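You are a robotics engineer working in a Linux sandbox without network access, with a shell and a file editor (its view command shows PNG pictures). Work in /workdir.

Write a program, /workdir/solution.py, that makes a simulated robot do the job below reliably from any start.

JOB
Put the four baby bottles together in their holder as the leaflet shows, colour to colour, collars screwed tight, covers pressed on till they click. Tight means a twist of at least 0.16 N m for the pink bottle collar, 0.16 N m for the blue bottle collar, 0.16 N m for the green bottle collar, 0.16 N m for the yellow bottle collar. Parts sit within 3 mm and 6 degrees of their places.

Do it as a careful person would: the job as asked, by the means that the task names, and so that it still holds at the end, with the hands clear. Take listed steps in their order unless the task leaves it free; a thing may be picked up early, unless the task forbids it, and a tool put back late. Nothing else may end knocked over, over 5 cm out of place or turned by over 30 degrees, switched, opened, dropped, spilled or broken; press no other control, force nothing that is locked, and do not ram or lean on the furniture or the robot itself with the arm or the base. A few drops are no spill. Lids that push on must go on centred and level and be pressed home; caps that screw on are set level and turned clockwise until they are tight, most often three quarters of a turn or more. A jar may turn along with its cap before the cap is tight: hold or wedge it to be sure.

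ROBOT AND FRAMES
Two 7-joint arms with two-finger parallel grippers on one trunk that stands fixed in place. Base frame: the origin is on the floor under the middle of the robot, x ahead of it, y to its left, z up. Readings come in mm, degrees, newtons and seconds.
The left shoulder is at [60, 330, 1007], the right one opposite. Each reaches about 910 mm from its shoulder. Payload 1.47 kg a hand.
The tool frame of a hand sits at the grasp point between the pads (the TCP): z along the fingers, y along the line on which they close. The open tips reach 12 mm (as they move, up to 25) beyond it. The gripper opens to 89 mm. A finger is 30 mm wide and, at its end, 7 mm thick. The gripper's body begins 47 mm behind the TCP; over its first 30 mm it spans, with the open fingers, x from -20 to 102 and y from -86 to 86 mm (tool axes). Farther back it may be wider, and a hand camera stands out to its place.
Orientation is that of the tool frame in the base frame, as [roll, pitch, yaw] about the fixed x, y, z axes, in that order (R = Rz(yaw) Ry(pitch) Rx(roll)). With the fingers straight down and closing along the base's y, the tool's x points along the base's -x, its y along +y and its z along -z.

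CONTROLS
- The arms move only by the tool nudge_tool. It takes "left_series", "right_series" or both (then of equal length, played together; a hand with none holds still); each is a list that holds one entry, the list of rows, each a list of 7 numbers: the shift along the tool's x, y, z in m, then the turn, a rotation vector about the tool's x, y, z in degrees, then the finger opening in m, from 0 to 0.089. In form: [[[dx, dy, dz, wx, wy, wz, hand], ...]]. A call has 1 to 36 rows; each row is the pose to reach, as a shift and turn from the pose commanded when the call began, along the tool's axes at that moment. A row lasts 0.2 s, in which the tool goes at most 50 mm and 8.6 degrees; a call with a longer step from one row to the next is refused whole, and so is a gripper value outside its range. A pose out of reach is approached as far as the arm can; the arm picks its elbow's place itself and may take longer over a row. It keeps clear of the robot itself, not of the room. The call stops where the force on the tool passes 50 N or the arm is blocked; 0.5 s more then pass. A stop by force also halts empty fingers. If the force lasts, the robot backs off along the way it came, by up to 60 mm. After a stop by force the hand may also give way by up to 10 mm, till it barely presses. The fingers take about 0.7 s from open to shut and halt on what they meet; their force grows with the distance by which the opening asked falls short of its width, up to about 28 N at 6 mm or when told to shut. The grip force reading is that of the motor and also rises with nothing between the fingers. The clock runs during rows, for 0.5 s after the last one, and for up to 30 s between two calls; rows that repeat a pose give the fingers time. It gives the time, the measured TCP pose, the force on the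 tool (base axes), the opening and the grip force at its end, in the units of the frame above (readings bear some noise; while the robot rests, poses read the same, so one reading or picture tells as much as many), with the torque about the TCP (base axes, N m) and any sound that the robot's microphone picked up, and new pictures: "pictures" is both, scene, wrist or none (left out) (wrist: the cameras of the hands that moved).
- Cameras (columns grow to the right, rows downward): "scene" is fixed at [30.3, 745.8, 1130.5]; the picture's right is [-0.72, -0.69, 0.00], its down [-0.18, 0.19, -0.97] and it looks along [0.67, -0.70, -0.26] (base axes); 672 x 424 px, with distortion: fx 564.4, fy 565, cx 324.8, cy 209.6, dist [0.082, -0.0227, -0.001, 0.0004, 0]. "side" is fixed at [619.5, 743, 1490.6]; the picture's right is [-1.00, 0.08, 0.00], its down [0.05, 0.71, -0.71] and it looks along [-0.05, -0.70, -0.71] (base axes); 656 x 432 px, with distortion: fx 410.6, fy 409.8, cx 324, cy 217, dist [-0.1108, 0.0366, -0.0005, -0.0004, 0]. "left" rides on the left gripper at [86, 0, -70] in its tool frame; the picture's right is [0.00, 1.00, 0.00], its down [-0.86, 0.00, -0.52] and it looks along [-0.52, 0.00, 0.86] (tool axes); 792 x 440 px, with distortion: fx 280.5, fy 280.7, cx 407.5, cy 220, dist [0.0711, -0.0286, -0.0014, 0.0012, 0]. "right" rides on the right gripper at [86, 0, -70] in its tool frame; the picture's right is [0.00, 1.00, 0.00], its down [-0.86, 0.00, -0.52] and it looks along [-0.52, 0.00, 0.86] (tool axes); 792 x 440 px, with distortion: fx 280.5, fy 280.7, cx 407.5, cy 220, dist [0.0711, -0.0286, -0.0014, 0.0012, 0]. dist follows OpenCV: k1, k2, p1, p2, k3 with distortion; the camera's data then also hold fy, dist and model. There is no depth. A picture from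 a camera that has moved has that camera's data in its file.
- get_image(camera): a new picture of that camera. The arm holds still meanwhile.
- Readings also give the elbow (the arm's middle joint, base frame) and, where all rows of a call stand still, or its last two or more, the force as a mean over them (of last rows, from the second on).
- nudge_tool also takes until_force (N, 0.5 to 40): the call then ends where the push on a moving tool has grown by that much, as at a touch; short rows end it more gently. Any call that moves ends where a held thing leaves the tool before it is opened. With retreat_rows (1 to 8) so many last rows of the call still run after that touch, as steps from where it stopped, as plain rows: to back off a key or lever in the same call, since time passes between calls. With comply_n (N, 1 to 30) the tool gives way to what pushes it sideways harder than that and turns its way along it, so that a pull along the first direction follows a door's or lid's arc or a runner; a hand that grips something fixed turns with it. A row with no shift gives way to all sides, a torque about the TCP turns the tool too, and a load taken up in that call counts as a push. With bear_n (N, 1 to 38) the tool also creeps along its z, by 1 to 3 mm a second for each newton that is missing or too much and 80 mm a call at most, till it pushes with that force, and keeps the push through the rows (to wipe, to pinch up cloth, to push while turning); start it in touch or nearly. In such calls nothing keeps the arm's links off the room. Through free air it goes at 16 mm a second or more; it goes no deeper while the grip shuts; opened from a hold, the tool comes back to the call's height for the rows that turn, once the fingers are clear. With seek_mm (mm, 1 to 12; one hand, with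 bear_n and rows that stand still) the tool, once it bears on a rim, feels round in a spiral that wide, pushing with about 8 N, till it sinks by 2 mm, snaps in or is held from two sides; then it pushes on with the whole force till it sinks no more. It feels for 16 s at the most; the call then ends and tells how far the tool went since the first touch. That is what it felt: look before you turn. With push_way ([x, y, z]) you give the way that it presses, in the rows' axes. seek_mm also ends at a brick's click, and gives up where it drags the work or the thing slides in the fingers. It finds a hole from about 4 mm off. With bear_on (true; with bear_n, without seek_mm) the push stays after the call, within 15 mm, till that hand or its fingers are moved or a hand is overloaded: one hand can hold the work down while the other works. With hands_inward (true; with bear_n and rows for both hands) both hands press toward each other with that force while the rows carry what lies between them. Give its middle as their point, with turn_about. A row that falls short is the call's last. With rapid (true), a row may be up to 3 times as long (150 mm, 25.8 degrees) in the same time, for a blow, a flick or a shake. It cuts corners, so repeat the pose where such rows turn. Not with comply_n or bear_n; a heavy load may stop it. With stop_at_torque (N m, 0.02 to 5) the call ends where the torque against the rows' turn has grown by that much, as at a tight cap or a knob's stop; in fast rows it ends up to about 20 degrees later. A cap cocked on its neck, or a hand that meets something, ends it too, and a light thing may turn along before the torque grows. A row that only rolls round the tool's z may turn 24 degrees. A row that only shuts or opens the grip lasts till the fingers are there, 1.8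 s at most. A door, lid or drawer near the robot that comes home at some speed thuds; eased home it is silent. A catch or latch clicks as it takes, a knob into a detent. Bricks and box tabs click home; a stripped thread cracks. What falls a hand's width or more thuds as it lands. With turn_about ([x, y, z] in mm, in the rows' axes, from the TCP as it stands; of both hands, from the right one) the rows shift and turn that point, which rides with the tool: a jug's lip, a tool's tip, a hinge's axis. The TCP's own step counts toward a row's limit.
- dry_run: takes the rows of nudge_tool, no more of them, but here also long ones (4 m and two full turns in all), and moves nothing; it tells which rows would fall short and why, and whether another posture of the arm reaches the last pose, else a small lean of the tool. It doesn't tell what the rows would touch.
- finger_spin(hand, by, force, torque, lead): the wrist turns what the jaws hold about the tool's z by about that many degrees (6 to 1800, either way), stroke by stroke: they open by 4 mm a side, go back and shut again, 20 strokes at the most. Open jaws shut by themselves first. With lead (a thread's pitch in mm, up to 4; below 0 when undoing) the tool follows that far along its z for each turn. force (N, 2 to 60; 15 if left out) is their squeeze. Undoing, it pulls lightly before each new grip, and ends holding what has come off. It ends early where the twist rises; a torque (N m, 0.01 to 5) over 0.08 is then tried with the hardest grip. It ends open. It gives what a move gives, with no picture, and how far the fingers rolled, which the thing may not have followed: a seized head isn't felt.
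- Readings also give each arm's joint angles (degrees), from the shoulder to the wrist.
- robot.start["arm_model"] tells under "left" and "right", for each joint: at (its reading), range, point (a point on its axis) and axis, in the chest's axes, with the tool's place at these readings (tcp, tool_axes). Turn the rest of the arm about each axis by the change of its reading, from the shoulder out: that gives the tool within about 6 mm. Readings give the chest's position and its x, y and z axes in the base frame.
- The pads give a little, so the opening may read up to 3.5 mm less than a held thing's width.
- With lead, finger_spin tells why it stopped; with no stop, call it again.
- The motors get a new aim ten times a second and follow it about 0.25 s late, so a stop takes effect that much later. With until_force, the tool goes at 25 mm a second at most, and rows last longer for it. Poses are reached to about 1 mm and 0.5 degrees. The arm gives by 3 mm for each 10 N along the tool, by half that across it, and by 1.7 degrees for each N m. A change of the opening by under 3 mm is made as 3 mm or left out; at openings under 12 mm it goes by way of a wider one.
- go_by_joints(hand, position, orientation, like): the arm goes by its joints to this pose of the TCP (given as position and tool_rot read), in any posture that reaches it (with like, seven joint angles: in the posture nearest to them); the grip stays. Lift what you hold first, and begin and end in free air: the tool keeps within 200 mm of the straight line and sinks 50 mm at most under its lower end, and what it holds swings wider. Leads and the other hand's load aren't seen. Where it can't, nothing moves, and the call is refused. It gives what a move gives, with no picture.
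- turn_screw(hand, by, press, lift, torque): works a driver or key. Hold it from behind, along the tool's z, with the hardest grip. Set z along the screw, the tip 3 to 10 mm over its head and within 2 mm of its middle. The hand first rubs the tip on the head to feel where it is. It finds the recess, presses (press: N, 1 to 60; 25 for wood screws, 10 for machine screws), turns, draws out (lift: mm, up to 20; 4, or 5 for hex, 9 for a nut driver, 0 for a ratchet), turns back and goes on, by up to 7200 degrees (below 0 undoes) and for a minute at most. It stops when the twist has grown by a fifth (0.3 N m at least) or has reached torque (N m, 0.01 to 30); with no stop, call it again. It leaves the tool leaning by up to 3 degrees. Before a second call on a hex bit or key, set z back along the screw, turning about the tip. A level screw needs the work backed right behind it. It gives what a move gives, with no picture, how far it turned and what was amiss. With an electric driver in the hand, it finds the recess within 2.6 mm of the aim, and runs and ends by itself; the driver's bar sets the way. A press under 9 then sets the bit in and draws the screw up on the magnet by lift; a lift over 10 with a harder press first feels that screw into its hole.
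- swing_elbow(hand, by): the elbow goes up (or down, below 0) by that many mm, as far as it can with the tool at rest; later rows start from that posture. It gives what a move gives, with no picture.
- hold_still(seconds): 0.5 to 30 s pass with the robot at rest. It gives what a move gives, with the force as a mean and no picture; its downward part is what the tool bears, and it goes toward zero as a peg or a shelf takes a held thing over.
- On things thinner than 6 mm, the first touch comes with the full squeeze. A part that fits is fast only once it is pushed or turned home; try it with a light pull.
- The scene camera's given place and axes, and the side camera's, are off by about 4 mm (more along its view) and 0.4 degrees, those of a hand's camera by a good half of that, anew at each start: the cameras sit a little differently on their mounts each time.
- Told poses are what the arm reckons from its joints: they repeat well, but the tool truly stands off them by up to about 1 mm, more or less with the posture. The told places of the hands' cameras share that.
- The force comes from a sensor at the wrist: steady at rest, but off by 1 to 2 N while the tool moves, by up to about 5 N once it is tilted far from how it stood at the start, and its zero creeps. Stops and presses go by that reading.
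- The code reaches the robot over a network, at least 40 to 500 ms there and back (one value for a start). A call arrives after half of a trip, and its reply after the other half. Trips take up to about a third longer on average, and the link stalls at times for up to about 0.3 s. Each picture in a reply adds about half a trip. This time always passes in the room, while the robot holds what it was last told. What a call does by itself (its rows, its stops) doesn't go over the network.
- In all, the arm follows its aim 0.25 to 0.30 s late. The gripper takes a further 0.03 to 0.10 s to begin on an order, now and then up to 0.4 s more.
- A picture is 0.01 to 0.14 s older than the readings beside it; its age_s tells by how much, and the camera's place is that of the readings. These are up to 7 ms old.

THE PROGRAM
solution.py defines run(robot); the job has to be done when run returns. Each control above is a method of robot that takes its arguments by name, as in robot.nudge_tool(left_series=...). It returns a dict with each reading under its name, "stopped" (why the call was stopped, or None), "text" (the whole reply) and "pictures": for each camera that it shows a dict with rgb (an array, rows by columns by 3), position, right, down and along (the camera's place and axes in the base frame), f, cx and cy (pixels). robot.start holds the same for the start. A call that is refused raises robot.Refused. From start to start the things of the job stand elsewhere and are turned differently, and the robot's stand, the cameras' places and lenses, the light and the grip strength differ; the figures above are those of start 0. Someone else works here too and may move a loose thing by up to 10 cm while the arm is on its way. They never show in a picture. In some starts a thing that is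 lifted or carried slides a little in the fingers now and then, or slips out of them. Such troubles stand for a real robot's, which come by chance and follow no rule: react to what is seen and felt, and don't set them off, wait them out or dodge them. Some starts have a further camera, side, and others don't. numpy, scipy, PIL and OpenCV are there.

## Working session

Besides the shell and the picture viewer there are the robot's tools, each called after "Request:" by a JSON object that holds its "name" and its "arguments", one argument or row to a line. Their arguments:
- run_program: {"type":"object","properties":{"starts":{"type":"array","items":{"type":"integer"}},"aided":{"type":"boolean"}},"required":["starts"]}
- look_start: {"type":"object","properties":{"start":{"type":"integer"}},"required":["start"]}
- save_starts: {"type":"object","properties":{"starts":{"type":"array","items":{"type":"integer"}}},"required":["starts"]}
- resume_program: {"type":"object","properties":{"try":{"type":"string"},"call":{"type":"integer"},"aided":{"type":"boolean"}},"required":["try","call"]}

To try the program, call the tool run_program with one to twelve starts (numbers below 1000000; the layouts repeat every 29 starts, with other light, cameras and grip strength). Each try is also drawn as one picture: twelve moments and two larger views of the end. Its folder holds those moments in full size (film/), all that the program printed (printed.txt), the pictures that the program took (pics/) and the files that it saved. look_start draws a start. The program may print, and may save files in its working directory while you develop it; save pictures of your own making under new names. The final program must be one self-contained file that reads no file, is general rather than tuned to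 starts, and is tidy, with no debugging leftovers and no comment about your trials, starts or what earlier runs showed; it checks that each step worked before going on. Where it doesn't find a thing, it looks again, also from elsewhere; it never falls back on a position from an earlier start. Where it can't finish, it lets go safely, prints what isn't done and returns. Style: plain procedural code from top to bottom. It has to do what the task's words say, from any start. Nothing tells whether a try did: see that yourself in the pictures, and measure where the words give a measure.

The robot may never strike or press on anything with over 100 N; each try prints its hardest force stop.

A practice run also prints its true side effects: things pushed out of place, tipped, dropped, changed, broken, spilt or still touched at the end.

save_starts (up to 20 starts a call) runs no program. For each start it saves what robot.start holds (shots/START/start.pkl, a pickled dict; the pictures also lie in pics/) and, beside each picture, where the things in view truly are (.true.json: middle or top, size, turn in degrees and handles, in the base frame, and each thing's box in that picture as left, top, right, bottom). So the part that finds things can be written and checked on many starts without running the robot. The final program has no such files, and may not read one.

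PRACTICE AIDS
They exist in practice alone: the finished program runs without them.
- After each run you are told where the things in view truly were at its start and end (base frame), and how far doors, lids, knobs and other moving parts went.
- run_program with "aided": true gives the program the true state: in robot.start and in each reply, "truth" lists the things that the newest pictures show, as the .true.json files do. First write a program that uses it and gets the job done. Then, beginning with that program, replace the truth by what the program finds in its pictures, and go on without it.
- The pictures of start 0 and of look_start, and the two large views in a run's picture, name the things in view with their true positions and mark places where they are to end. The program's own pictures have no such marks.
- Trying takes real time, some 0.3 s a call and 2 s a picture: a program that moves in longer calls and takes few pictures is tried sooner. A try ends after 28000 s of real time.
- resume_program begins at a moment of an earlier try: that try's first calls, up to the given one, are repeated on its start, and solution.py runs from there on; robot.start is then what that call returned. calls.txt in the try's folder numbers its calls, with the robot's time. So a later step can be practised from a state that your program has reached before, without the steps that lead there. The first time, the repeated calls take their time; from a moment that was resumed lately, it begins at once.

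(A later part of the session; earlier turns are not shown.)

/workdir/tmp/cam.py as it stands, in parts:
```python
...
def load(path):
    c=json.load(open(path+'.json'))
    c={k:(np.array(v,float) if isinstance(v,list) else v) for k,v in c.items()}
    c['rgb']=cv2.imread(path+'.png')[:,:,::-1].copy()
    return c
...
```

```bash
cd /workdir && ls . src tmp runs && cat src/motion.py
```

```text
.:
pics
runs
shots
solution.py
src
start0
tmp

runs:
002_start1
004_start0
005_start0
006_start0
007_start0
008_start0
009_start0
010_start0
011_start0
012_start0
013_start0
014_start0
015_start0
016_start13
017_start11
017_start21
017_start5
017_start8
018_start21
019_start21

src:
motion.py

tmp:
a.png
aided1.py
b.png
base.py
cal.py
cam.py
e1.py
e10.py
e2.py
e3.py
e4.py
e5.py
e6.py
e7.py
e8.py
e9.py
head.py
kin.py
lg.py
m.py
mont.py
ov.py

# ---------------------------------------------------------------- moving the arms

def turn_z(degrees):
    return Rot.from_euler('z', degrees, degrees=True).as_matrix()


def attitude(yaw, lean):
    """Tool pointing down, its camera toward yaw and its fingers leaning that way."""
    return turn_z(yaw) @ Rot.from_euler('y', -lean, degrees=True).as_matrix() @ np.diag([1., -1., -1.])


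def bearing(hand, point):
    """Yaw of the line from a hand's shoulder to a point."""
    dx, dy = (point[:2] - S['shoulder'][hand][:2])
    return np.degrees(np.arctan2(dy, dx))


def spare_reach(hand, position, rotation):
    """By how many mm the arm could still stretch at this pose."""
    wrist = position - WRIST_LENGTH * rotation[:, 2] - S['shoulder'][hand]
    along = wrist @ rotation[:, 2]
    across = np.linalg.norm(wrist - along * rotation[:, 2])
    return ARM_LENGTH - np.hypot(along, across - WRIST_OFFSET)


def reading(hand, name):
    return np.array(S['reply'][f'{hand}_{name}'], float)


def measured(hand):
    return reading(hand, 'position'), Rot.from_euler('xyz', reading(hand, 'tool_rot'), degrees=True).as_matrix()


def take_reply(reply):
    S['reply'] = reply
    S['heard'] += [line for line in reply['text'].lower().split('\n') if line.startswith('heard')]


def send(hand, rows, **options):
    """Play rows of (position, rotation, opening), given in the base frame, and keep track of the arm's aim."""
    origin, axes = S['aim'][hand]
    series = [[*map(float, axes.T @ (p - origin) / 1000),
               *map(float, Rot.from_matrix(axes.T @ r).as_rotvec(degrees=True)), float(g) / 1000] for p, r, g in rows]
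    if 'bear_n' in options:
        options['push_way'] = [float(v) for v in axes.T @ -UP]
    take_reply(S['robot'].nudge_tool(**{f'{hand}_series': [series]}, **options))
    position, rotation, S['opening'][hand] = rows[-1]
    here, turned = measured(hand)
    if S['reply']['stopped'] or 'seek_mm' in options:
        position, rotation, S['agreed'][hand] = here, turned, 1
    elif 'bear_n' in options:
        position, S['agreed'][hand] = np.array([position[0], position[1], here[2]]), 0
    elif np.linalg.norm(position - origin) > 5 and np.linalg.norm(reading(hand, 'ft_force')) < 2.5:
        S['agreed'][hand] += 1
        weight = 1 / min(S['agreed'][hand], 6) if np.linalg.norm(here - position) < 6 else 1
        position = position + weight * (here - position)
        rotation = rotation @ Rot.from_rotvec(weight * Rot.from_matrix(rotation.T @ turned).as_rotvec()).as_matrix()
    S['aim'][hand] = position, rotation
    return not S['reply']['stopped']


def move(hand, way, opening=None, step=40., settle=0, **options):
    """Go through the poses of way in straight lines; False if the arm was stopped."""
    position, rotation = S['aim'][hand]
    opening = S['opening'][hand] if opening is None else opening
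    rows = []
    for goal, goal_rotation in way:
        swing = Rot.from_matrix(rotation.T @ goal_rotation).as_rotvec()
        count = int(max(np.linalg.norm(goal - position) / step, np.degrees(np.linalg.norm(swing)) / 8)) + 1
        rows += [(position + (goal - position) * t, rotation @ Rot.from_rotvec(swing * t).as_matrix(), opening)
                 for t in np.arange(1, count + 1) / count]
        position, rotation = goal, goal_rotation
    rows += rows[-1:] * settle
    while len(rows) > 36:
        if not send(hand, rows[:30], **{k: v for k, v in options.items() if k != 'pictures'}):
            return False
        rows = rows[30:]
    return send(hand, rows, **options)


def shift(hand, offset, **options):
    position, rotation = S['aim'][hand]
    return move(hand, [(position + offset, rotation)], **options)


def stay(hand, count=2, opening=None, **options):
    opening = S['opening'][hand] if opening is None else opening
    return send(hand, [(*S['aim'][hand], opening)] * count, **options)


def travel(hand, position, rotation, height, **options):
    """Up to a free height, across, and down to a pose."""
    here, turned = S['aim'][hand]
    way = [(np.array([*here[:2], height]), turned)] if here[2] < height - 3 else []
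    if position[2] < height - 3:
        way.append((np.array([*position[:2], height]), rotation))
    return move(hand, way + [(position, rotation)], **options)


def circle_rows(hand, centre, degrees, per_row):
    """Rows that swing the tool round the upright line through centre."""
    position, rotation = S['aim'][hand]
    count = int(abs(degrees) / per_row) + 1
    turns = [turn_z(degrees * i / count) for i in range(1, count + 1)]
    return [(centre + q @ (position - centre), q @ rotation, S['opening'][hand]) for q in turns]


def tip_length(opening):
    """How far the fingertips reach beyond the TCP."""
    return np.sqrt(55 ** 2 - (opening / 2 - 9) ** 2) - 30


def grasp_pose(foot, yaw, lean, grip):
    """Tool pose whose lowest pad corners stand grip['height'] over a part's foot, grip['inset'] short of its axis."""
    rotation = attitude(yaw, lean)
    contact = foot + (grip['height'] + grip['inset'] * np.sin(np.radians(lean))) * UP
    return contact - rotation @ [grip['inset'] - 15, 0, tip_length(grip['width'])], rotation


def gripper_points(opening):
    """Points on the outline of fingers, links, body and camera, in the tool frame."""
    half, tip = opening / 2, tip_length(opening)
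    finger = [(x, half + y, tip - z) for x in (-15, 0, 15) for y, z in ((0, 0), (6.5, 0), (6.5, 20), (8, 40))]
    finger += [(x, half + y, tip - z) for x in (-8, 8) for y, z in ((12.5, 10), (12.5, 25), (15, 42), (32, 59), (49, 76))]
    body = [(x, y, z) for x, z in ((-22, -49), (30, -49)) for y in (0, 25, 50)]
    body += [(x, y, z) for x, z in ((-57, -85), (74, -81), (98, -69), (110, -90)) for y in (0, 20)]
    side = np.array(finger + body, float)
    return np.vstack([side, side * [1, -1, 1]])


def clearance(points, posts):
    """Least distance from points to upright cylinders (x, y, radius, top), counting half of it above them."""
    if not len(posts):
        return 99.
    posts = np.array(posts)
    aside = np.linalg.norm(points[:, None, :2] - posts[:, :2], axis=2) - posts[:, 2]
    return np.maximum(aside, points[:, None, 2] - posts[:, 3]).min()
```

```bash
cd /workdir && cat tmp/aided1.py && cat tmp/cam.py
```

```text
import pickle
import numpy as np
import cv2
from scipy.spatial.transform import Rotation as Rot
S = {}
UP = np.array([0., 0., 1.])
ARM_LENGTH, WRIST_LENGTH, WRIST_OFFSET = 648.9, 246.8, 76.
COLOURS = ('pink', 'blue', 'green', 'yellow')
PART = {
    'bottle': dict(radius=26, tall=98, seat=5, above=30, grip=dict(height=42, inset=10, width=52, open=70)),
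    'vent': dict(radius=17, tall=67, seat=45, above=12, grip=dict(height=59, inset=7, width=34, open=50)),
    'teat': dict(radius=17, tall=40, seat=108, above=9, grip=dict(height=26, inset=10, width=11, open=30)),
    'collar': dict(radius=24, tall=24, seat=97.5, above=24, grip=dict(height=2.5, inset=10, width=48, open=64)),
    'cover': dict(radius=24.5, tall=45, seat=112, above=14, grip=dict(height=7, inset=10, width=48, open=64)),
}
STEP_GRIP = dict(height=17.5, inset=5, width=43, open=56)
NAME = dict(bottle='baby bottle', vent='vent', teat='bottle teat', collar='collar', cover='cover')
#MOTION
LOG = []
HIGH = dict(bottle=853, vent=862, teat=897, collar=897, cover=905)
def within(hand, p, R):
    inward = (S['shoulder'][hand] - p) * [1, 1, 0]
    while spare_reach(hand, p, R) < 22: p = p + 3 * inward / np.linalg.norm(inward)
    return p
def things(kind=None, colour=None):
    out = []
    for t in S['truth']:
        k = [k for k in NAME if NAME[k] in t['name']][0]
        if kind in (None, k) and (colour is None or colour in t['name']):
            out.append(dict(kind=k, foot=np.array(t['centre']) - PART[k]['tall'] / 2 * UP, tilt=t['tilt'], yaw=t['yaw'], name=t['name']))
    return out

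def look(hand, tag, part=None):
    stay(hand, 2, pictures='wrist')
    r = S['reply']
    pic = dict(r['pictures'][hand]); rgb = pic.pop('rgb')
    pic['png'] = cv2.imencode('.png', rgb[:, :, ::-1])[1]
    LOG.append(dict(tag=tag, hand=hand, pic=pic, truth=r['truth'], part=part, pose=measured(hand), gap=r[hand + '_finger_gap'], time=r['time_s']))
    S['truth'] = r['truth']

def say(hand, tag):
    r = S['reply']
    print(tag, r['time_s'], r[hand + '_position'], 'F', r[hand + '_ft_force'], 'gap', r[hand + '_finger_gap'], (r['stopped'] or '')[:60], S['heard'] or '')
    S['heard'] = []

def nearest(kind, colour, at):
    c = things(kind, colour)
    return min(c, key=lambda t: np.linalg.norm(t['foot'] - at)) if c else None

def posts(skip):
    out = [(751 - 5 + dx, 105 + dy, 28, 770) for dx in (-20, 20) for dy in range(-135, 136, 30)]
    for t in things():
        if np.linalg.norm(t['foot'][:2] - skip[:2]) > 8:
            k = t['kind']; x, y, z = t['foot']
            out += [(x, y, PART[k]['radius'], z + (75 if k == 'bottle' else 20 if k == 'teat' else PART[k]['tall']))]
            out += [(x, y, 18 if k == 'bottle' else 6, z + PART[k]['tall'])]
    return out

def plan(hand, kind, foot, seat):
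    grip = PART[kind]['grip']; best = None
    pts = gripper_points(grip['open']); ps = posts(foot)
    for lean in range(14, 43, 2):
        high = np.array([0, 0, HIGH[kind]])
        if spare_reach(hand, *grasp_pose(seat * [1, 1, 0] + high, bearing(hand, seat), lean, grip)) < 22: continue
        for off in (0, 15, -15, 30, -30, 45, -45, 60, -60, 75, -75, 90, -90):
            p, R = grasp_pose(foot, bearing(hand, foot) + off, lean, grip)
            if spare_reach(hand, p + (HIGH[kind] - foot[2]) * UP, R) < 22: continue
            v = min(clearance(pts @ R.T + p, ps), 10) - abs(off) / 30 - lean / 10
            if best is None or v > best[0]: best = (v, bearing(hand, foot) + off, lean)
    return best

def park(hand):
    travel(hand, np.array([540., 330 if hand == 'left' else -300, 1000]), attitude(0, 15), 960)

def use(hand):
    if S['busy'] not in (None, hand): park(S['busy'])
    S['busy'] = hand

def carry(hand, kind, colour, at, well, keep=False):
    use(hand)
    spec = PART[kind]; grip = spec['grip']
    seat = np.array([*well, 740 + spec['seat']])
    for attempt in range(3):
        t = nearest(kind, colour, at)
        if t is None or t['tilt'] > 8: print('LOST', kind, colour, t); return False
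        at = t['foot']
        b = plan(hand, kind, at, seat)
        if b is None: print('UNREACHABLE', kind, at); return False
        _, yaw, lean = b
        print('==', kind, colour, at, 'plan', np.round(b, 1))
        p, R = grasp_pose(at, yaw, lean, grip)
        travel(hand, within(hand, p + 130 * UP, R), R, 950, opening=grip['open']); look(hand, 'far', (kind, colour, at))
        t = nearest(kind, colour, at)
        if t is None or np.linalg.norm(t['foot'] - at) > 2: print('MOVED at far', t); continue
        over = spec['tall'] - grip['height'] + 14
        move(hand, [(p + over * UP, R)]); look(hand, 'near', (kind, colour, at))
        t = nearest(kind, colour, at)
        if t is None or np.linalg.norm(t['foot'] - at) > 2: print('MOVED at near', t); continue
        move(hand, [(p, R)], step=10, until_force=6); say(hand, 'down')
        stay(hand, 1, opening=0); look(hand, 'held', (kind, colour, at)); say(hand, 'shut')
        t = nearest(kind, colour, at)
        P, Q = measured(hand); inhand = Q.T @ (t['foot'] - P)
        def slid(tag):
            P, Q = measured(hand); t = nearest(kind, colour, P + Q @ inhand)
            if t is None: print('   UNSEEN', tag); return None
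            d = t['foot'] - P - Q @ inhand
            if np.linalg.norm(d) > 2 or t['tilt'] > 1: print('   SLID', tag, kind, d.round(1), 'tilt', t['tilt'], t['foot'], 'gap', S['reply'][hand + '_finger_gap'])
            return t if np.linalg.norm(d) < 30 else None
        high = dict(bottle=853, vent=862, teat=897, collar=897, cover=905)[kind]
        lift = high - at[2]
        shift(hand, lift * UP); say(hand, 'lift'); look(hand, 'lifted', (kind, colour, at))
        t = slid('lift')
        if t is not None:
            R2 = attitude(bearing(hand, seat), lean)
            p2 = seat - R2 @ inhand
            move(hand, [(p2 + (high - seat[2]) * UP, R2)]); say(hand, 'across'); look(hand, 'above', (kind, colour, seat))
            t = slid('across')
        if t is None:
            print('DROPPED', kind, colour)
            S['robot'].hold_still(seconds=2)
            travel(hand, np.array([640., 200 if hand == 'left' else -100, 1000]), attitude(0, 20), 960, opening=89); look(hand, 'dropped')
            print([(x['name'], x['foot'].tolist(), x['tilt']) for x in things(kind, colour)])
            c = [x for x in things(kind, colour) if x['tilt'] > 8]
            if c: return False
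            continue
        P, Q = measured(hand); inhand = Q.T @ (t['foot'] - P) if np.linalg.norm(Q.T @ (t['foot'] - P) - inhand) > 2 else inhand
        p2 = seat - R2 @ inhand
        move(hand, [(p2 + spec['above'] * UP, R2)], step=20); look(hand, 'over', (kind, colour, seat)); slid('over')
        move(hand, [(p2 - 4 * UP, R2)], step=4, until_force=3); say(hand, 'touch %.1f' % (measured(hand)[0][2] - p2[2]))
        if measured(hand)[0][2] - p2[2] > 3 and kind != 'teat':
            stay(hand, 3, bear_n=7, seek_mm=4); say(hand, 'seek %.1f' % (measured(hand)[0][2] - p2[2]))
        if kind == 'cover':
            for F in (20, 28, 36):
                stay(hand, 10, bear_n=F); got = any('snap' in x for x in S['heard']); say(hand, 'press %d' % F)
                if got: break
            stay(hand, 8, bear_n=1); say(hand, 'eased')
        stay(hand, 1, opening=grip['width'] + 12)
        if kind == 'collar': screw(hand, colour, seat)
        shift(hand, (60 if kind != 'bottle' else 100) * UP); look(hand, 'placed', (kind, colour, seat))
        t = nearest(kind, colour, seat); print('   placed', t and (t['foot'] - seat, t['tilt']))
        return True
    return False

def screw(hand, colour, seat):
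    mid = bearing(hand, seat); span = 45; foot = seat.copy()
    lean = next(l for l in range(12, 44, 2) if min(spare_reach(hand, *grasp_pose(seat, mid + s, l, STEP_GRIP)) for s in (-span, span)) > 20)
    print('screw lean', lean)
    push = 20; done = 0
    for stroke in range(12):
        R = S['aim'][hand][1]; yaw = np.degrees(np.arctan2(R[1, 0], R[0, 0]))
        move(hand, [grasp_pose(foot + 1.5 * UP, yaw, lean, STEP_GRIP)], opening=STEP_GRIP['open'])
        send(hand, circle_rows(hand, seat, mid + span - yaw, 8))
        move(hand, [grasp_pose(foot + 1. * UP, mid + span, lean, STEP_GRIP)])
        err = measured(hand)[0] - grasp_pose(foot + 1. * UP, mid + span, lean, STEP_GRIP)[0]
        stay(hand, 1, opening=0)
        zero = reading(hand, 'ft_torque'), reading(hand, 'ft_force'); gap = S['reply'][hand + '_finger_gap']
        def twist():
            return (reading(hand, 'ft_torque') - zero[0] + np.cross(measured(hand)[0] - seat, reading(hand, 'ft_force') - zero[1]) / 1000)[2]
        def yaws():
            tr = S['reply']['truth']
            return [(t['yaw'], t['tilt'], t['foot_top_z'][0]) for t in tr if colour in t['name'] and 'cover' not in t['name']]
        rows = circle_rows(hand, seat, -2 * span, 6)
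        send(hand, [(*S['aim'][hand], 0)] * 6 + rows + rows[-1:] * 3, bear_n=push, stop_at_torque=.3)
        tw = twist(); say(hand, '  stroke %d push %d err %s gap %.1f twist %.3f %s' % (stroke, push, err.round(1), gap, tw, yaws()))
        stopped = S['reply']['stopped']
        stay(hand, 7, bear_n=1); say(hand, '    eased')
        z = measured(hand)[0][2] - grasp_pose(foot, mid, lean, STEP_GRIP)[0][2]
        foot[2] += np.clip(z, -1.5, .5)
        stay(hand, 1, opening=STEP_GRIP['open'])
        if push > 20 and (tw > .2 or stopped): done += 1
        if done == 2: break
        if tw > .09 or stopped: push = 34

def run(robot):
    S.update(robot=robot, reply=robot.start, heard=[], busy=None, agreed={'left': 1, 'right': 1}, aim={}, opening={'left': 89, 'right': 89},
             shoulder={'left': np.array([60., 330, 1007]), 'right': np.array([60., -330, 1007])})
    try:
        for hand, y in (('left', 300), ('right', -300)):
            take_reply(robot.go_by_joints(hand=hand, position=[520, y, 1020], orientation=[float(v) for v in Rot.from_matrix(attitude(0, 10)).as_euler('xyz', degrees=True)], like=[0, 0, 0, 120, 0, 50, 0]))
            S['aim'][hand] = measured(hand)
        for hand, views in (('right', (([650, -100, 1000], 15, 20), ([600, -200, 980], 0, 20), ([700, 20, 930], 25, 28), ([680, 30, 910], 70, 25), ([720, -20, 910], -10, 32))),
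                            ('left', (([640, 200, 1000], 0, 20), ([620, 400, 1000], 0, 20), ([640, 0, 1000], -15, 24), ([700, 150, 930], -10, 25), ([700, 120, 910], 40, 22), ([700, 80, 910], -60, 27)))):
            use(hand)
            for p, yaw, lean in views:
                move(hand, [(np.array(p, float), attitude(yaw, lean))]); look(hand, 'survey')
        WELL = {c: np.array([751.1, 105.1 + 78 * (1.5 - i)]) for i, c in enumerate(COLOURS)}
        S['truth'] = robot.start['truth']
        ok = {}
        for c in COLOURS[::-1]:
            ok[c] = carry('left', 'bottle', c, np.zeros(3), WELL[c])
        def free(kind):
            c = [t['foot'] for t in things(kind) if t['tilt'] < 8 and min(np.linalg.norm(t['foot'][:2] - w) for w in WELL.values()) > 10]
            return c
        for c in COLOURS:
            if not ok[c] or not free('vent'): continue
            v = min(free('vent'), key=lambda f: np.linalg.norm(f - S['shoulder']['left']))
            seat = np.array([*WELL[c], 785])
            if c == 'pink' and plan('left', 'vent', v, seat) is None:
                ok[c] = carry('right', 'vent', None, v, WELL['green']) and carry('left', 'vent', None, np.array([*WELL['green'], 785]), WELL[c])
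            else:
                ok[c] = carry('left' if c == 'pink' else 'right', 'vent', None, v, WELL[c])
        for c in COLOURS[::-1]:
            if ok[c] and free('teat'): ok[c] = carry('left', 'teat', None, min(free('teat'), key=lambda f: f[1]), WELL[c])
        for kind in ('collar', 'cover'):
            for c in ('pink', 'blue'):
                if ok[c]: ok[c] = carry('left', kind, c, np.zeros(3), WELL[c])
        park('left')
    finally:
        pickle.dump(LOG, open('log.pkl', 'wb'))
import json, cv2, numpy as np
def load(path):
    c=json.load(open(path+'.json'))
    c={k:(np.array(v,float) if isinstance(v,list) else v) for k,v in c.items()}
    c['rgb']=cv2.imread(path+'.png')[:,:,::-1].copy()
    return c
def project(c,P):
    P=np.asarray(P,float)-c['position']
    x,y,z=P@c['right'],P@c['down'],P@c['along']
    x=x/z;y=y/z
    k1,k2,p1,p2,k3=c['dist']
    r=x*x+y*y
    return np.stack([c['f']*(x*k+2*p1*x*y+p2*(r+2*x*x))+c['cx'],c['fy']*(y*k+p1*(r+2*y*y)+2*p2*x*y)+c['cy']],-1)
def rays(c,uv):
    uv=np.asarray(uv,float)
    a=(uv[...,0]-c['cx'])/c['f'];b=(uv[...,1]-c['cy'])/c['fy']
    k1,k2,p1,p2,k3=c['dist']
    x,y=a,b
    for _ in range(12):
        r=x*x+y*y;k=1+r*(k1+r*(k2+r*k3))
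        x,y=(a-2*p1*x*y-p2*(r+2*x*x))/k,(b-p1*(r+2*y*y)-2*p2*x*y)/k
    return x[...,None]*c['right']+y[...,None]*c['down']+c['along']
def onplane(c,uv,z):
    d=rays(c,uv); return c['position']+d*((z-c['position'][2])/d[...,2])[...,None]
def rect(c,z,x0,x1,y0,y1,s):
    xs=np.arange(x1,x0,-1/s);ys=np.arange(y1,y0,-1/s)
    X,Y=np.meshgrid(xs,ys,indexing='ij')
    uv=project(c,np.stack([X,Y,np.full_like(X,z)],-1)).astype(np.float32)
    return cv2.remap(c['rgb'],uv[...,0],uv[...,1],cv2.INTER_CUBIC)
def tri(obs):
    A=np.zeros((3,3));b=np.zeros(3)
    for c,uv in obs:
        d=rays(c,uv);d/=np.linalg.norm(d);M=np.eye(3)-np.outer(d,d);A+=M;b+=M@c['position']
    return np.linalg.solve(A,b)
def elev(c,ctr,z0,z1,half,s):
    # view on the upright plane through ctr that faces the camera
    d=np.array([ctr[0],ctr[1]])-c['position'][:2];d/=np.linalg.norm(d);n=np.array([d[1],-d[0]])
    us=np.arange(-half,half,1/s);zs=np.arange(z1,z0,-1/s)
    Z,U=np.meshgrid(zs,us,indexing='ij')
    uv=project(c,np.stack([ctr[0]+U*n[0],ctr[1]+U*n[1],Z],-1)).astype(np.float32)
    return cv2.remap(c['rgb'],uv[...,0],uv[...,1],cv2.INTER_CUBIC)
```

```bash
cd /workdir && cat tmp/cal.py; cat tmp/mont.py; cat tmp/lg.py; cat tmp/e10.py; cat start0/pics/000_left.json
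```

```text
import sys; sys.path.insert(0,'tmp')
from cam import *
from scipy.optimize import least_squares
from scipy.spatial.transform import Rotation as Rot
from scipy.ndimage import map_coordinates
def fix(c,m):
    A=np.stack([c['right'],c['down'],c['along']],1)
    u,_,vt=np.linalg.svd(A);A=u@vt
    B=A@Rot.from_rotvec(m[3:6],degrees=True).as_matrix()
    d=dict(c,position=c['position']+A@m[:3],right=B[:,0],down=B[:,1],along=B[:,2])
    if len(m)>6: d.update(f=c['f']*(1+m[6]/100),fy=c['fy']*(1+m[6]/100),cx=c['cx']+m[7],cy=c['cy']+m[8])
    return d
def holder(q):
    x,y,z,yaw,pitch,rad,tw,th,off=q
    P=[];N=[];K=[]
    a=np.linspace(0,2*np.pi,40,endpoint=False)
    for i in range(4):
        cy=(1.5-i)*pitch
        for t in a: P.append([rad*np.cos(t),cy+rad*np.sin(t)]);N.append([np.cos(t),np.sin(t)]);K.append(0)
        for s in (-1,1):
            for t in np.linspace(-.8,.8,8): P.append([-off+s*th,cy+t*tw]);N.append([s,0]);K.append(1)
            for t in np.linspace(-.5,.5,3): P.append([-off+t*th,cy+s*tw]);N.append([0,s]);K.append(1)
    R=Rot.from_euler('z',yaw,degrees=True).as_matrix()
    P=np.c_[P,np.zeros(len(P))]@R.T+[x,y,z];N=np.c_[N,np.zeros(len(N))]@R.T
    return P,N,np.array(K)
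def search(c,P,N,K,reach):
    uv=project(c,P);T=np.cross([0,0,1],N)
    t=project(c,P+.1*T)-uv;n=np.stack([t[:,1],-t[:,0]],1);n/=np.linalg.norm(n,axis=1)[:,None]
    n*=np.sign(((project(c,P+.1*N)-uv)*n).sum(1))[:,None]
    s=np.arange(-reach-2,reach+2.01,.5)
    g=(uv[:,None]+s[None,:,None]*n[:,None]).astype(np.float32)
    im=cv2.GaussianBlur(c['rgb'].astype(np.float32),(0,0),.8)
    v=cv2.remap(im,g[...,0],g[...,1],cv2.INTER_LINEAR).mean(-1)
    d=v[:,2:]-v[:,:-2];s=s[1:-1]
    i=d[:,2:-2].argmax(1)+2;k=np.arange(len(i))
    a,b,e=d[k,i-1],d[k,i],d[k,i+1]
    off=s[i]+.5*np.clip(.5*(a-e)/np.minimum(a-2*b+e,-1e-6),-1,1)
    H,W=im.shape[:2]
    ok=(b>3)&(v.min(1)>38)&(g[...,0].min(1)>0)&(g[...,0].max(1)<W-1)&(g[...,1].min(1)>0)&(g[...,1].max(1)<H-1)&(i>2)&(i<d.shape[1]-3)
    return uv+off[:,None]*n,n,ok
def calib(C,q0,free_dims=False,intr=False,verbose=True):
    names=list(C)
    def unpack(v):
        return v[:9],{'left':v[9:18],'right':v[18:27]},v[27:].reshape(-1,6)
    def cams(v):
        q,m,e=unpack(v)
        return [fix(fix(C[n],m[n.split('_')[1]]),e[i]) for i,n in enumerate(names)]
    v0=np.r_[q0,np.zeros(18+6*len(names))];v=v0.copy()
    ms=[2]*3+[.25]*3+([.5,2,2] if intr else [1e-3]*3)
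    sig=np.r_[[20,20,20,5],[1e-3]+[1 if free_dims else 1e-3]*4,ms,ms,np.tile([.3]*3+[.03]*3,len(names))]
    for reach in (9,5,3,2):
        P,N,K=holder(v[:9]);obs=[search(c,P,N,K,reach) for c in cams(v)]
        def res(v):
            P,N,K=holder(v[:9])
            r=np.concatenate([((project(c,P)-u)*n).sum(1)[ok] for c,(u,n,ok) in zip(cams(v),obs)])
            r=np.sign(r)*np.sqrt(np.log1p((r/(.2*reach))**2))*.2*reach
            return np.r_[r/.7,(v-v0)/sig]
        v=least_squares(res,v,x_scale=sig,max_nfev=8).x
    q,m,e=unpack(v);P,N,K=holder(q)
    if verbose:
        print(q.round(2));print({k:x.round(2) for k,x in m.items()})
        for nm,c,(u,n,ok),ee in zip(names,cams(v),obs,e): print(nm,ok.sum(),np.median(abs(((project(c,P)-u)*n).sum(1)[ok])).round(2),ee.round(2))
    return q,m
if __name__=='__main__':
    np.set_printoptions(suppress=True,linewidth=200)
    P='runs/004_start0/pics/'
    C={n:load(P+n) for n in ['001_left','002_left','003_left','005_left','006_left','007_left','012_left','014_left','016_right','018_right','019_right','021_right']}
    q,m=calib(C,[749,105,770,0,78,27,20,7,41],True)
    q,m=calib(C,[749,105,770,0,78,27,20,7,41],True,True)
import sys, cv2, numpy as np
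# mont.py out cols scale [crop l,t,r,b] files...
out, cols, sc = sys.argv[1], int(sys.argv[2]), float(sys.argv[3])
fs = sys.argv[4:]
crop=None
if ',' in fs[0] and not fs[0].endswith('png'):
    crop=list(map(int,fs[0].split(','))); fs=fs[1:]
ims=[]
for f in fs:
    a=cv2.imread(f)
    if crop: a=a[crop[1]:crop[3],crop[0]:crop[2]]
    a=cv2.resize(a,None,fx=sc,fy=sc,interpolation=cv2.INTER_CUBIC if sc>1 else cv2.INTER_AREA)
    cv2.putText(a,f.split('/')[-1][:-4],(3,12),0,0.45,(0,255,255),1)
    ims.append(a)
H=max(a.shape[0] for a in ims);W=max(a.shape[1] for a in ims)
rows=-(-len(ims)//cols)
o=np.zeros((rows*H,cols*W,3),np.uint8)
for i,a in enumerate(ims): o[i//cols*H:i//cols*H+a.shape[0],i%cols*W:i%cols*W+a.shape[1]]=a
cv2.imwrite(out,o)
import sys,re
for l in open(sys.argv[1]):
    l=l.rstrip()
    if l.startswith('   yaw'): continue
    if l.startswith('   truth'):
        print('  |',re.sub(r"[\[\]()',]|\.0\b|baby |bottle (?=collar|teat)",'',l[9:]),end='')
    else: print('\n'+re.sub(r"[\[\]',]",'',l)[:int(sys.argv[2]) if len(sys.argv)>2 else 130],end='')
print()
def run(robot):
    S.update(robot=robot, reply=robot.start, heard=[], agreed={'left': 1, 'right': 1}, aim={}, opening={'left': 0, 'right': 89},
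             shoulder={'left': np.array([60., 330, 1007]), 'right': np.array([60., -330, 1007])})
    hand = 'left'; S['aim'][hand] = measured(hand)
    seat = np.array([751.1, 222.1, 832.5]); mid = bearing(hand, seat); inward = -turn_z(mid)[:, 0]
    stay(hand, 1, opening=58)
    def yaws():
        return [(t['yaw'], t['tilt']) for t in S['reply']['truth'] if 'pink' in t['name'] and 'cover' not in t['name']]
    for push, k, lean, inset in ((36, .37, 12, 3), (36, .37, 12, 3), (36, .2, 12, 3), (36, .55, 12, 3), (20, .37, 12, 3), (36, .37, 28, 2), (36, .2, 28, 2)):
        grip = dict(height=18.5, inset=inset, width=43, open=58)
        R = S['aim'][hand][1]; yaw = np.degrees(np.arctan2(R[1, 0], R[0, 0]))
        move(hand, [grasp_pose(seat + 4 * UP, yaw, lean, grip)])
        send(hand, circle_rows(hand, seat, mid + 40 - yaw, 8))
        for up in (.3, 1.3, 2.3):
            goal = grasp_pose(seat + up * UP, mid + 40, lean, grip)
            move(hand, [goal], opening=56); err = measured(hand)[0] - goal[0]
            stay(hand, 1, opening=0); gap = S['reply'][hand + '_finger_gap']
            if gap < 45: break
            stay(hand, 1, opening=56)
        stay(hand, 2)
        zero = reading(hand, 'ft_torque'), reading(hand, 'ft_force')
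        print('push', push, 'k', k, 'lean', lean, 'up', up, 'err', err.round(1), 'gap', gap)
        def tell():
            tw = (reading(hand, 'ft_torque') - zero[0] + np.cross(measured(hand)[0] - seat, reading(hand, 'ft_force') - zero[1]) / 1000)[2]
            print('   tw %.2f' % tw, measured(hand)[0], reading(hand, 'ft_force'), S['reply'][hand + '_finger_gap'], yaws(), S['heard'] or '')
        p, R = S['aim'][hand]; off = inward * k * push
        send(hand, [(p + off * (1 - .62 ** i), R, 0) for i in range(1, 9)], bear_n=push); tell()
        for i in range(4):
            send(hand, circle_rows(hand, seat + off, -20, 5), bear_n=push); tell()
        p, R = S['aim'][hand]
        send(hand, [(p - off * (1 - .62 ** i), R, 0) for i in range(1, 9)], bear_n=1); tell()
        p, R = S['aim'][hand]; S['aim'][hand] = p - .9 * reading(hand, 'ft_force')[2] * UP, R
        stay(hand, 1, opening=58)
{"position": [386.8, 250.7, 1084.0], "right": [-0.0019, 1.0, -0.0016], "down": [0.8559, 0.0025, 0.5172], "along": [0.5172, -0.0003, -0.8559], "f": 280.5, "cx": 407.5, "cy": 220.0, "fy": 280.7, "dist": [0.0711, -0.0286, -0.0014, 0.0012, 0], "model": "radial", "age_s": 0.093}
```

View /workdir/start0/pics/000_side.png

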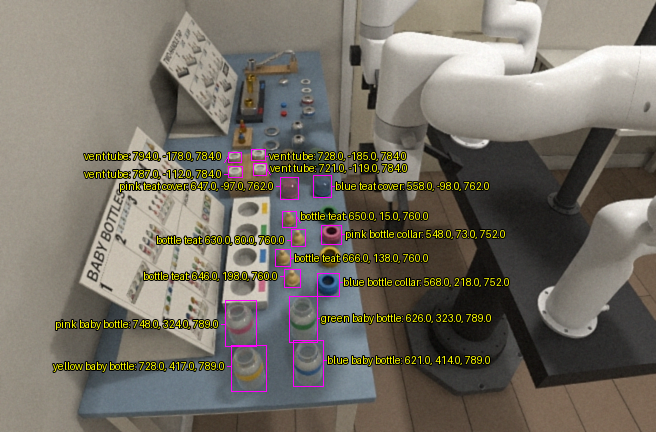

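View /workdir/start0/pics/000_scene.png

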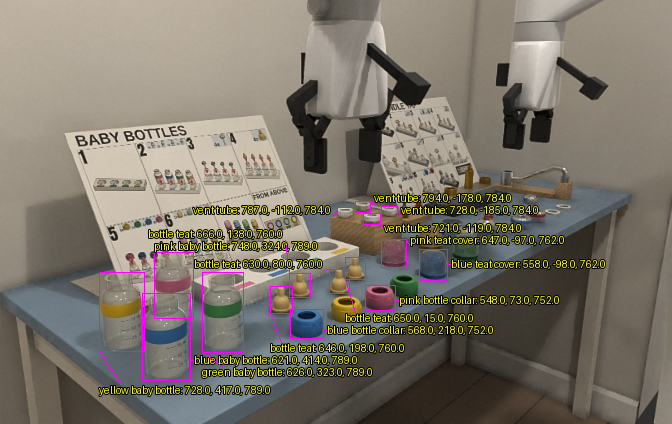

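```bash
cd /workdir && cat > tmp/dat.py <<'E'
import pickle, cv2, numpy as np, glob
def loadlog(run):
    L=pickle.load(open(glob.glob(f'/workdir/runs/{run}*/log.pkl')[0],'rb'))
    for e in L:
        e['pic']={k:(np.array(v,float) if isinstance(v,list) else v) for k,v in e['pic'].items()}
    return L
def cam(e):
    c=dict(e['pic']); c['rgb']=cv2.imdecode(c.pop('png'),1)[:,:,::-1].copy(); return c
def sheet(ims,cols,out,sc=1):
    ims=[cv2.resize(a,None,fx=sc,fy=sc,interpolation=cv2.INTER_CUBIC if sc>1 else cv2.INTER_AREA) if sc!=1 else a for a in ims]
    H=max(a.shape[0] for a in ims);W=max(a.shape[1] for a in ims)
    o=np.zeros((-(-len(ims)//cols)*H,cols*W,3),np.uint8)
    for i,a in enumerate(ims):
        if a.ndim==2: a=np.dstack([a]*3)
        o[i//cols*H:i//cols*H+a.shape[0],i%cols*W:i%cols*W+a.shape[1]]=a
    cv2.imwrite(out,o[:,:,::-1])
E
python -c "
import sys; sys.path.insert(0,'tmp')
from dat import *
L=loadlog('017_start21'); print(len(L),[e['tag'][0] for e in L][:40])
sheet([cam(e)['rgb'] for e in [L[i] for i in (0,1,2,5,6,7)]],2,'tmp/a.png')
L=loadlog('016_start13'); print(len(L))
sheet([cam(e)['rgb'] for e in [L[i] for i in (0,1,2,5,6,7)]],2,'tmp/b.png')
"
```

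```text
130 ['s', 's', 's', 's', 's', 's', 's', 's', 's', 's', 's', 'f', 'n', 'h', 'l', 'a', 'o', 'p', 'f', 'n', 'h', 'l', 'a', 'o', 'p', 'f', 'n', 'h', 'l', 'a', 'o', 'p', 'f', 'n', 'h', 'l', 'a', 'o', 'p', 'f']
127
```

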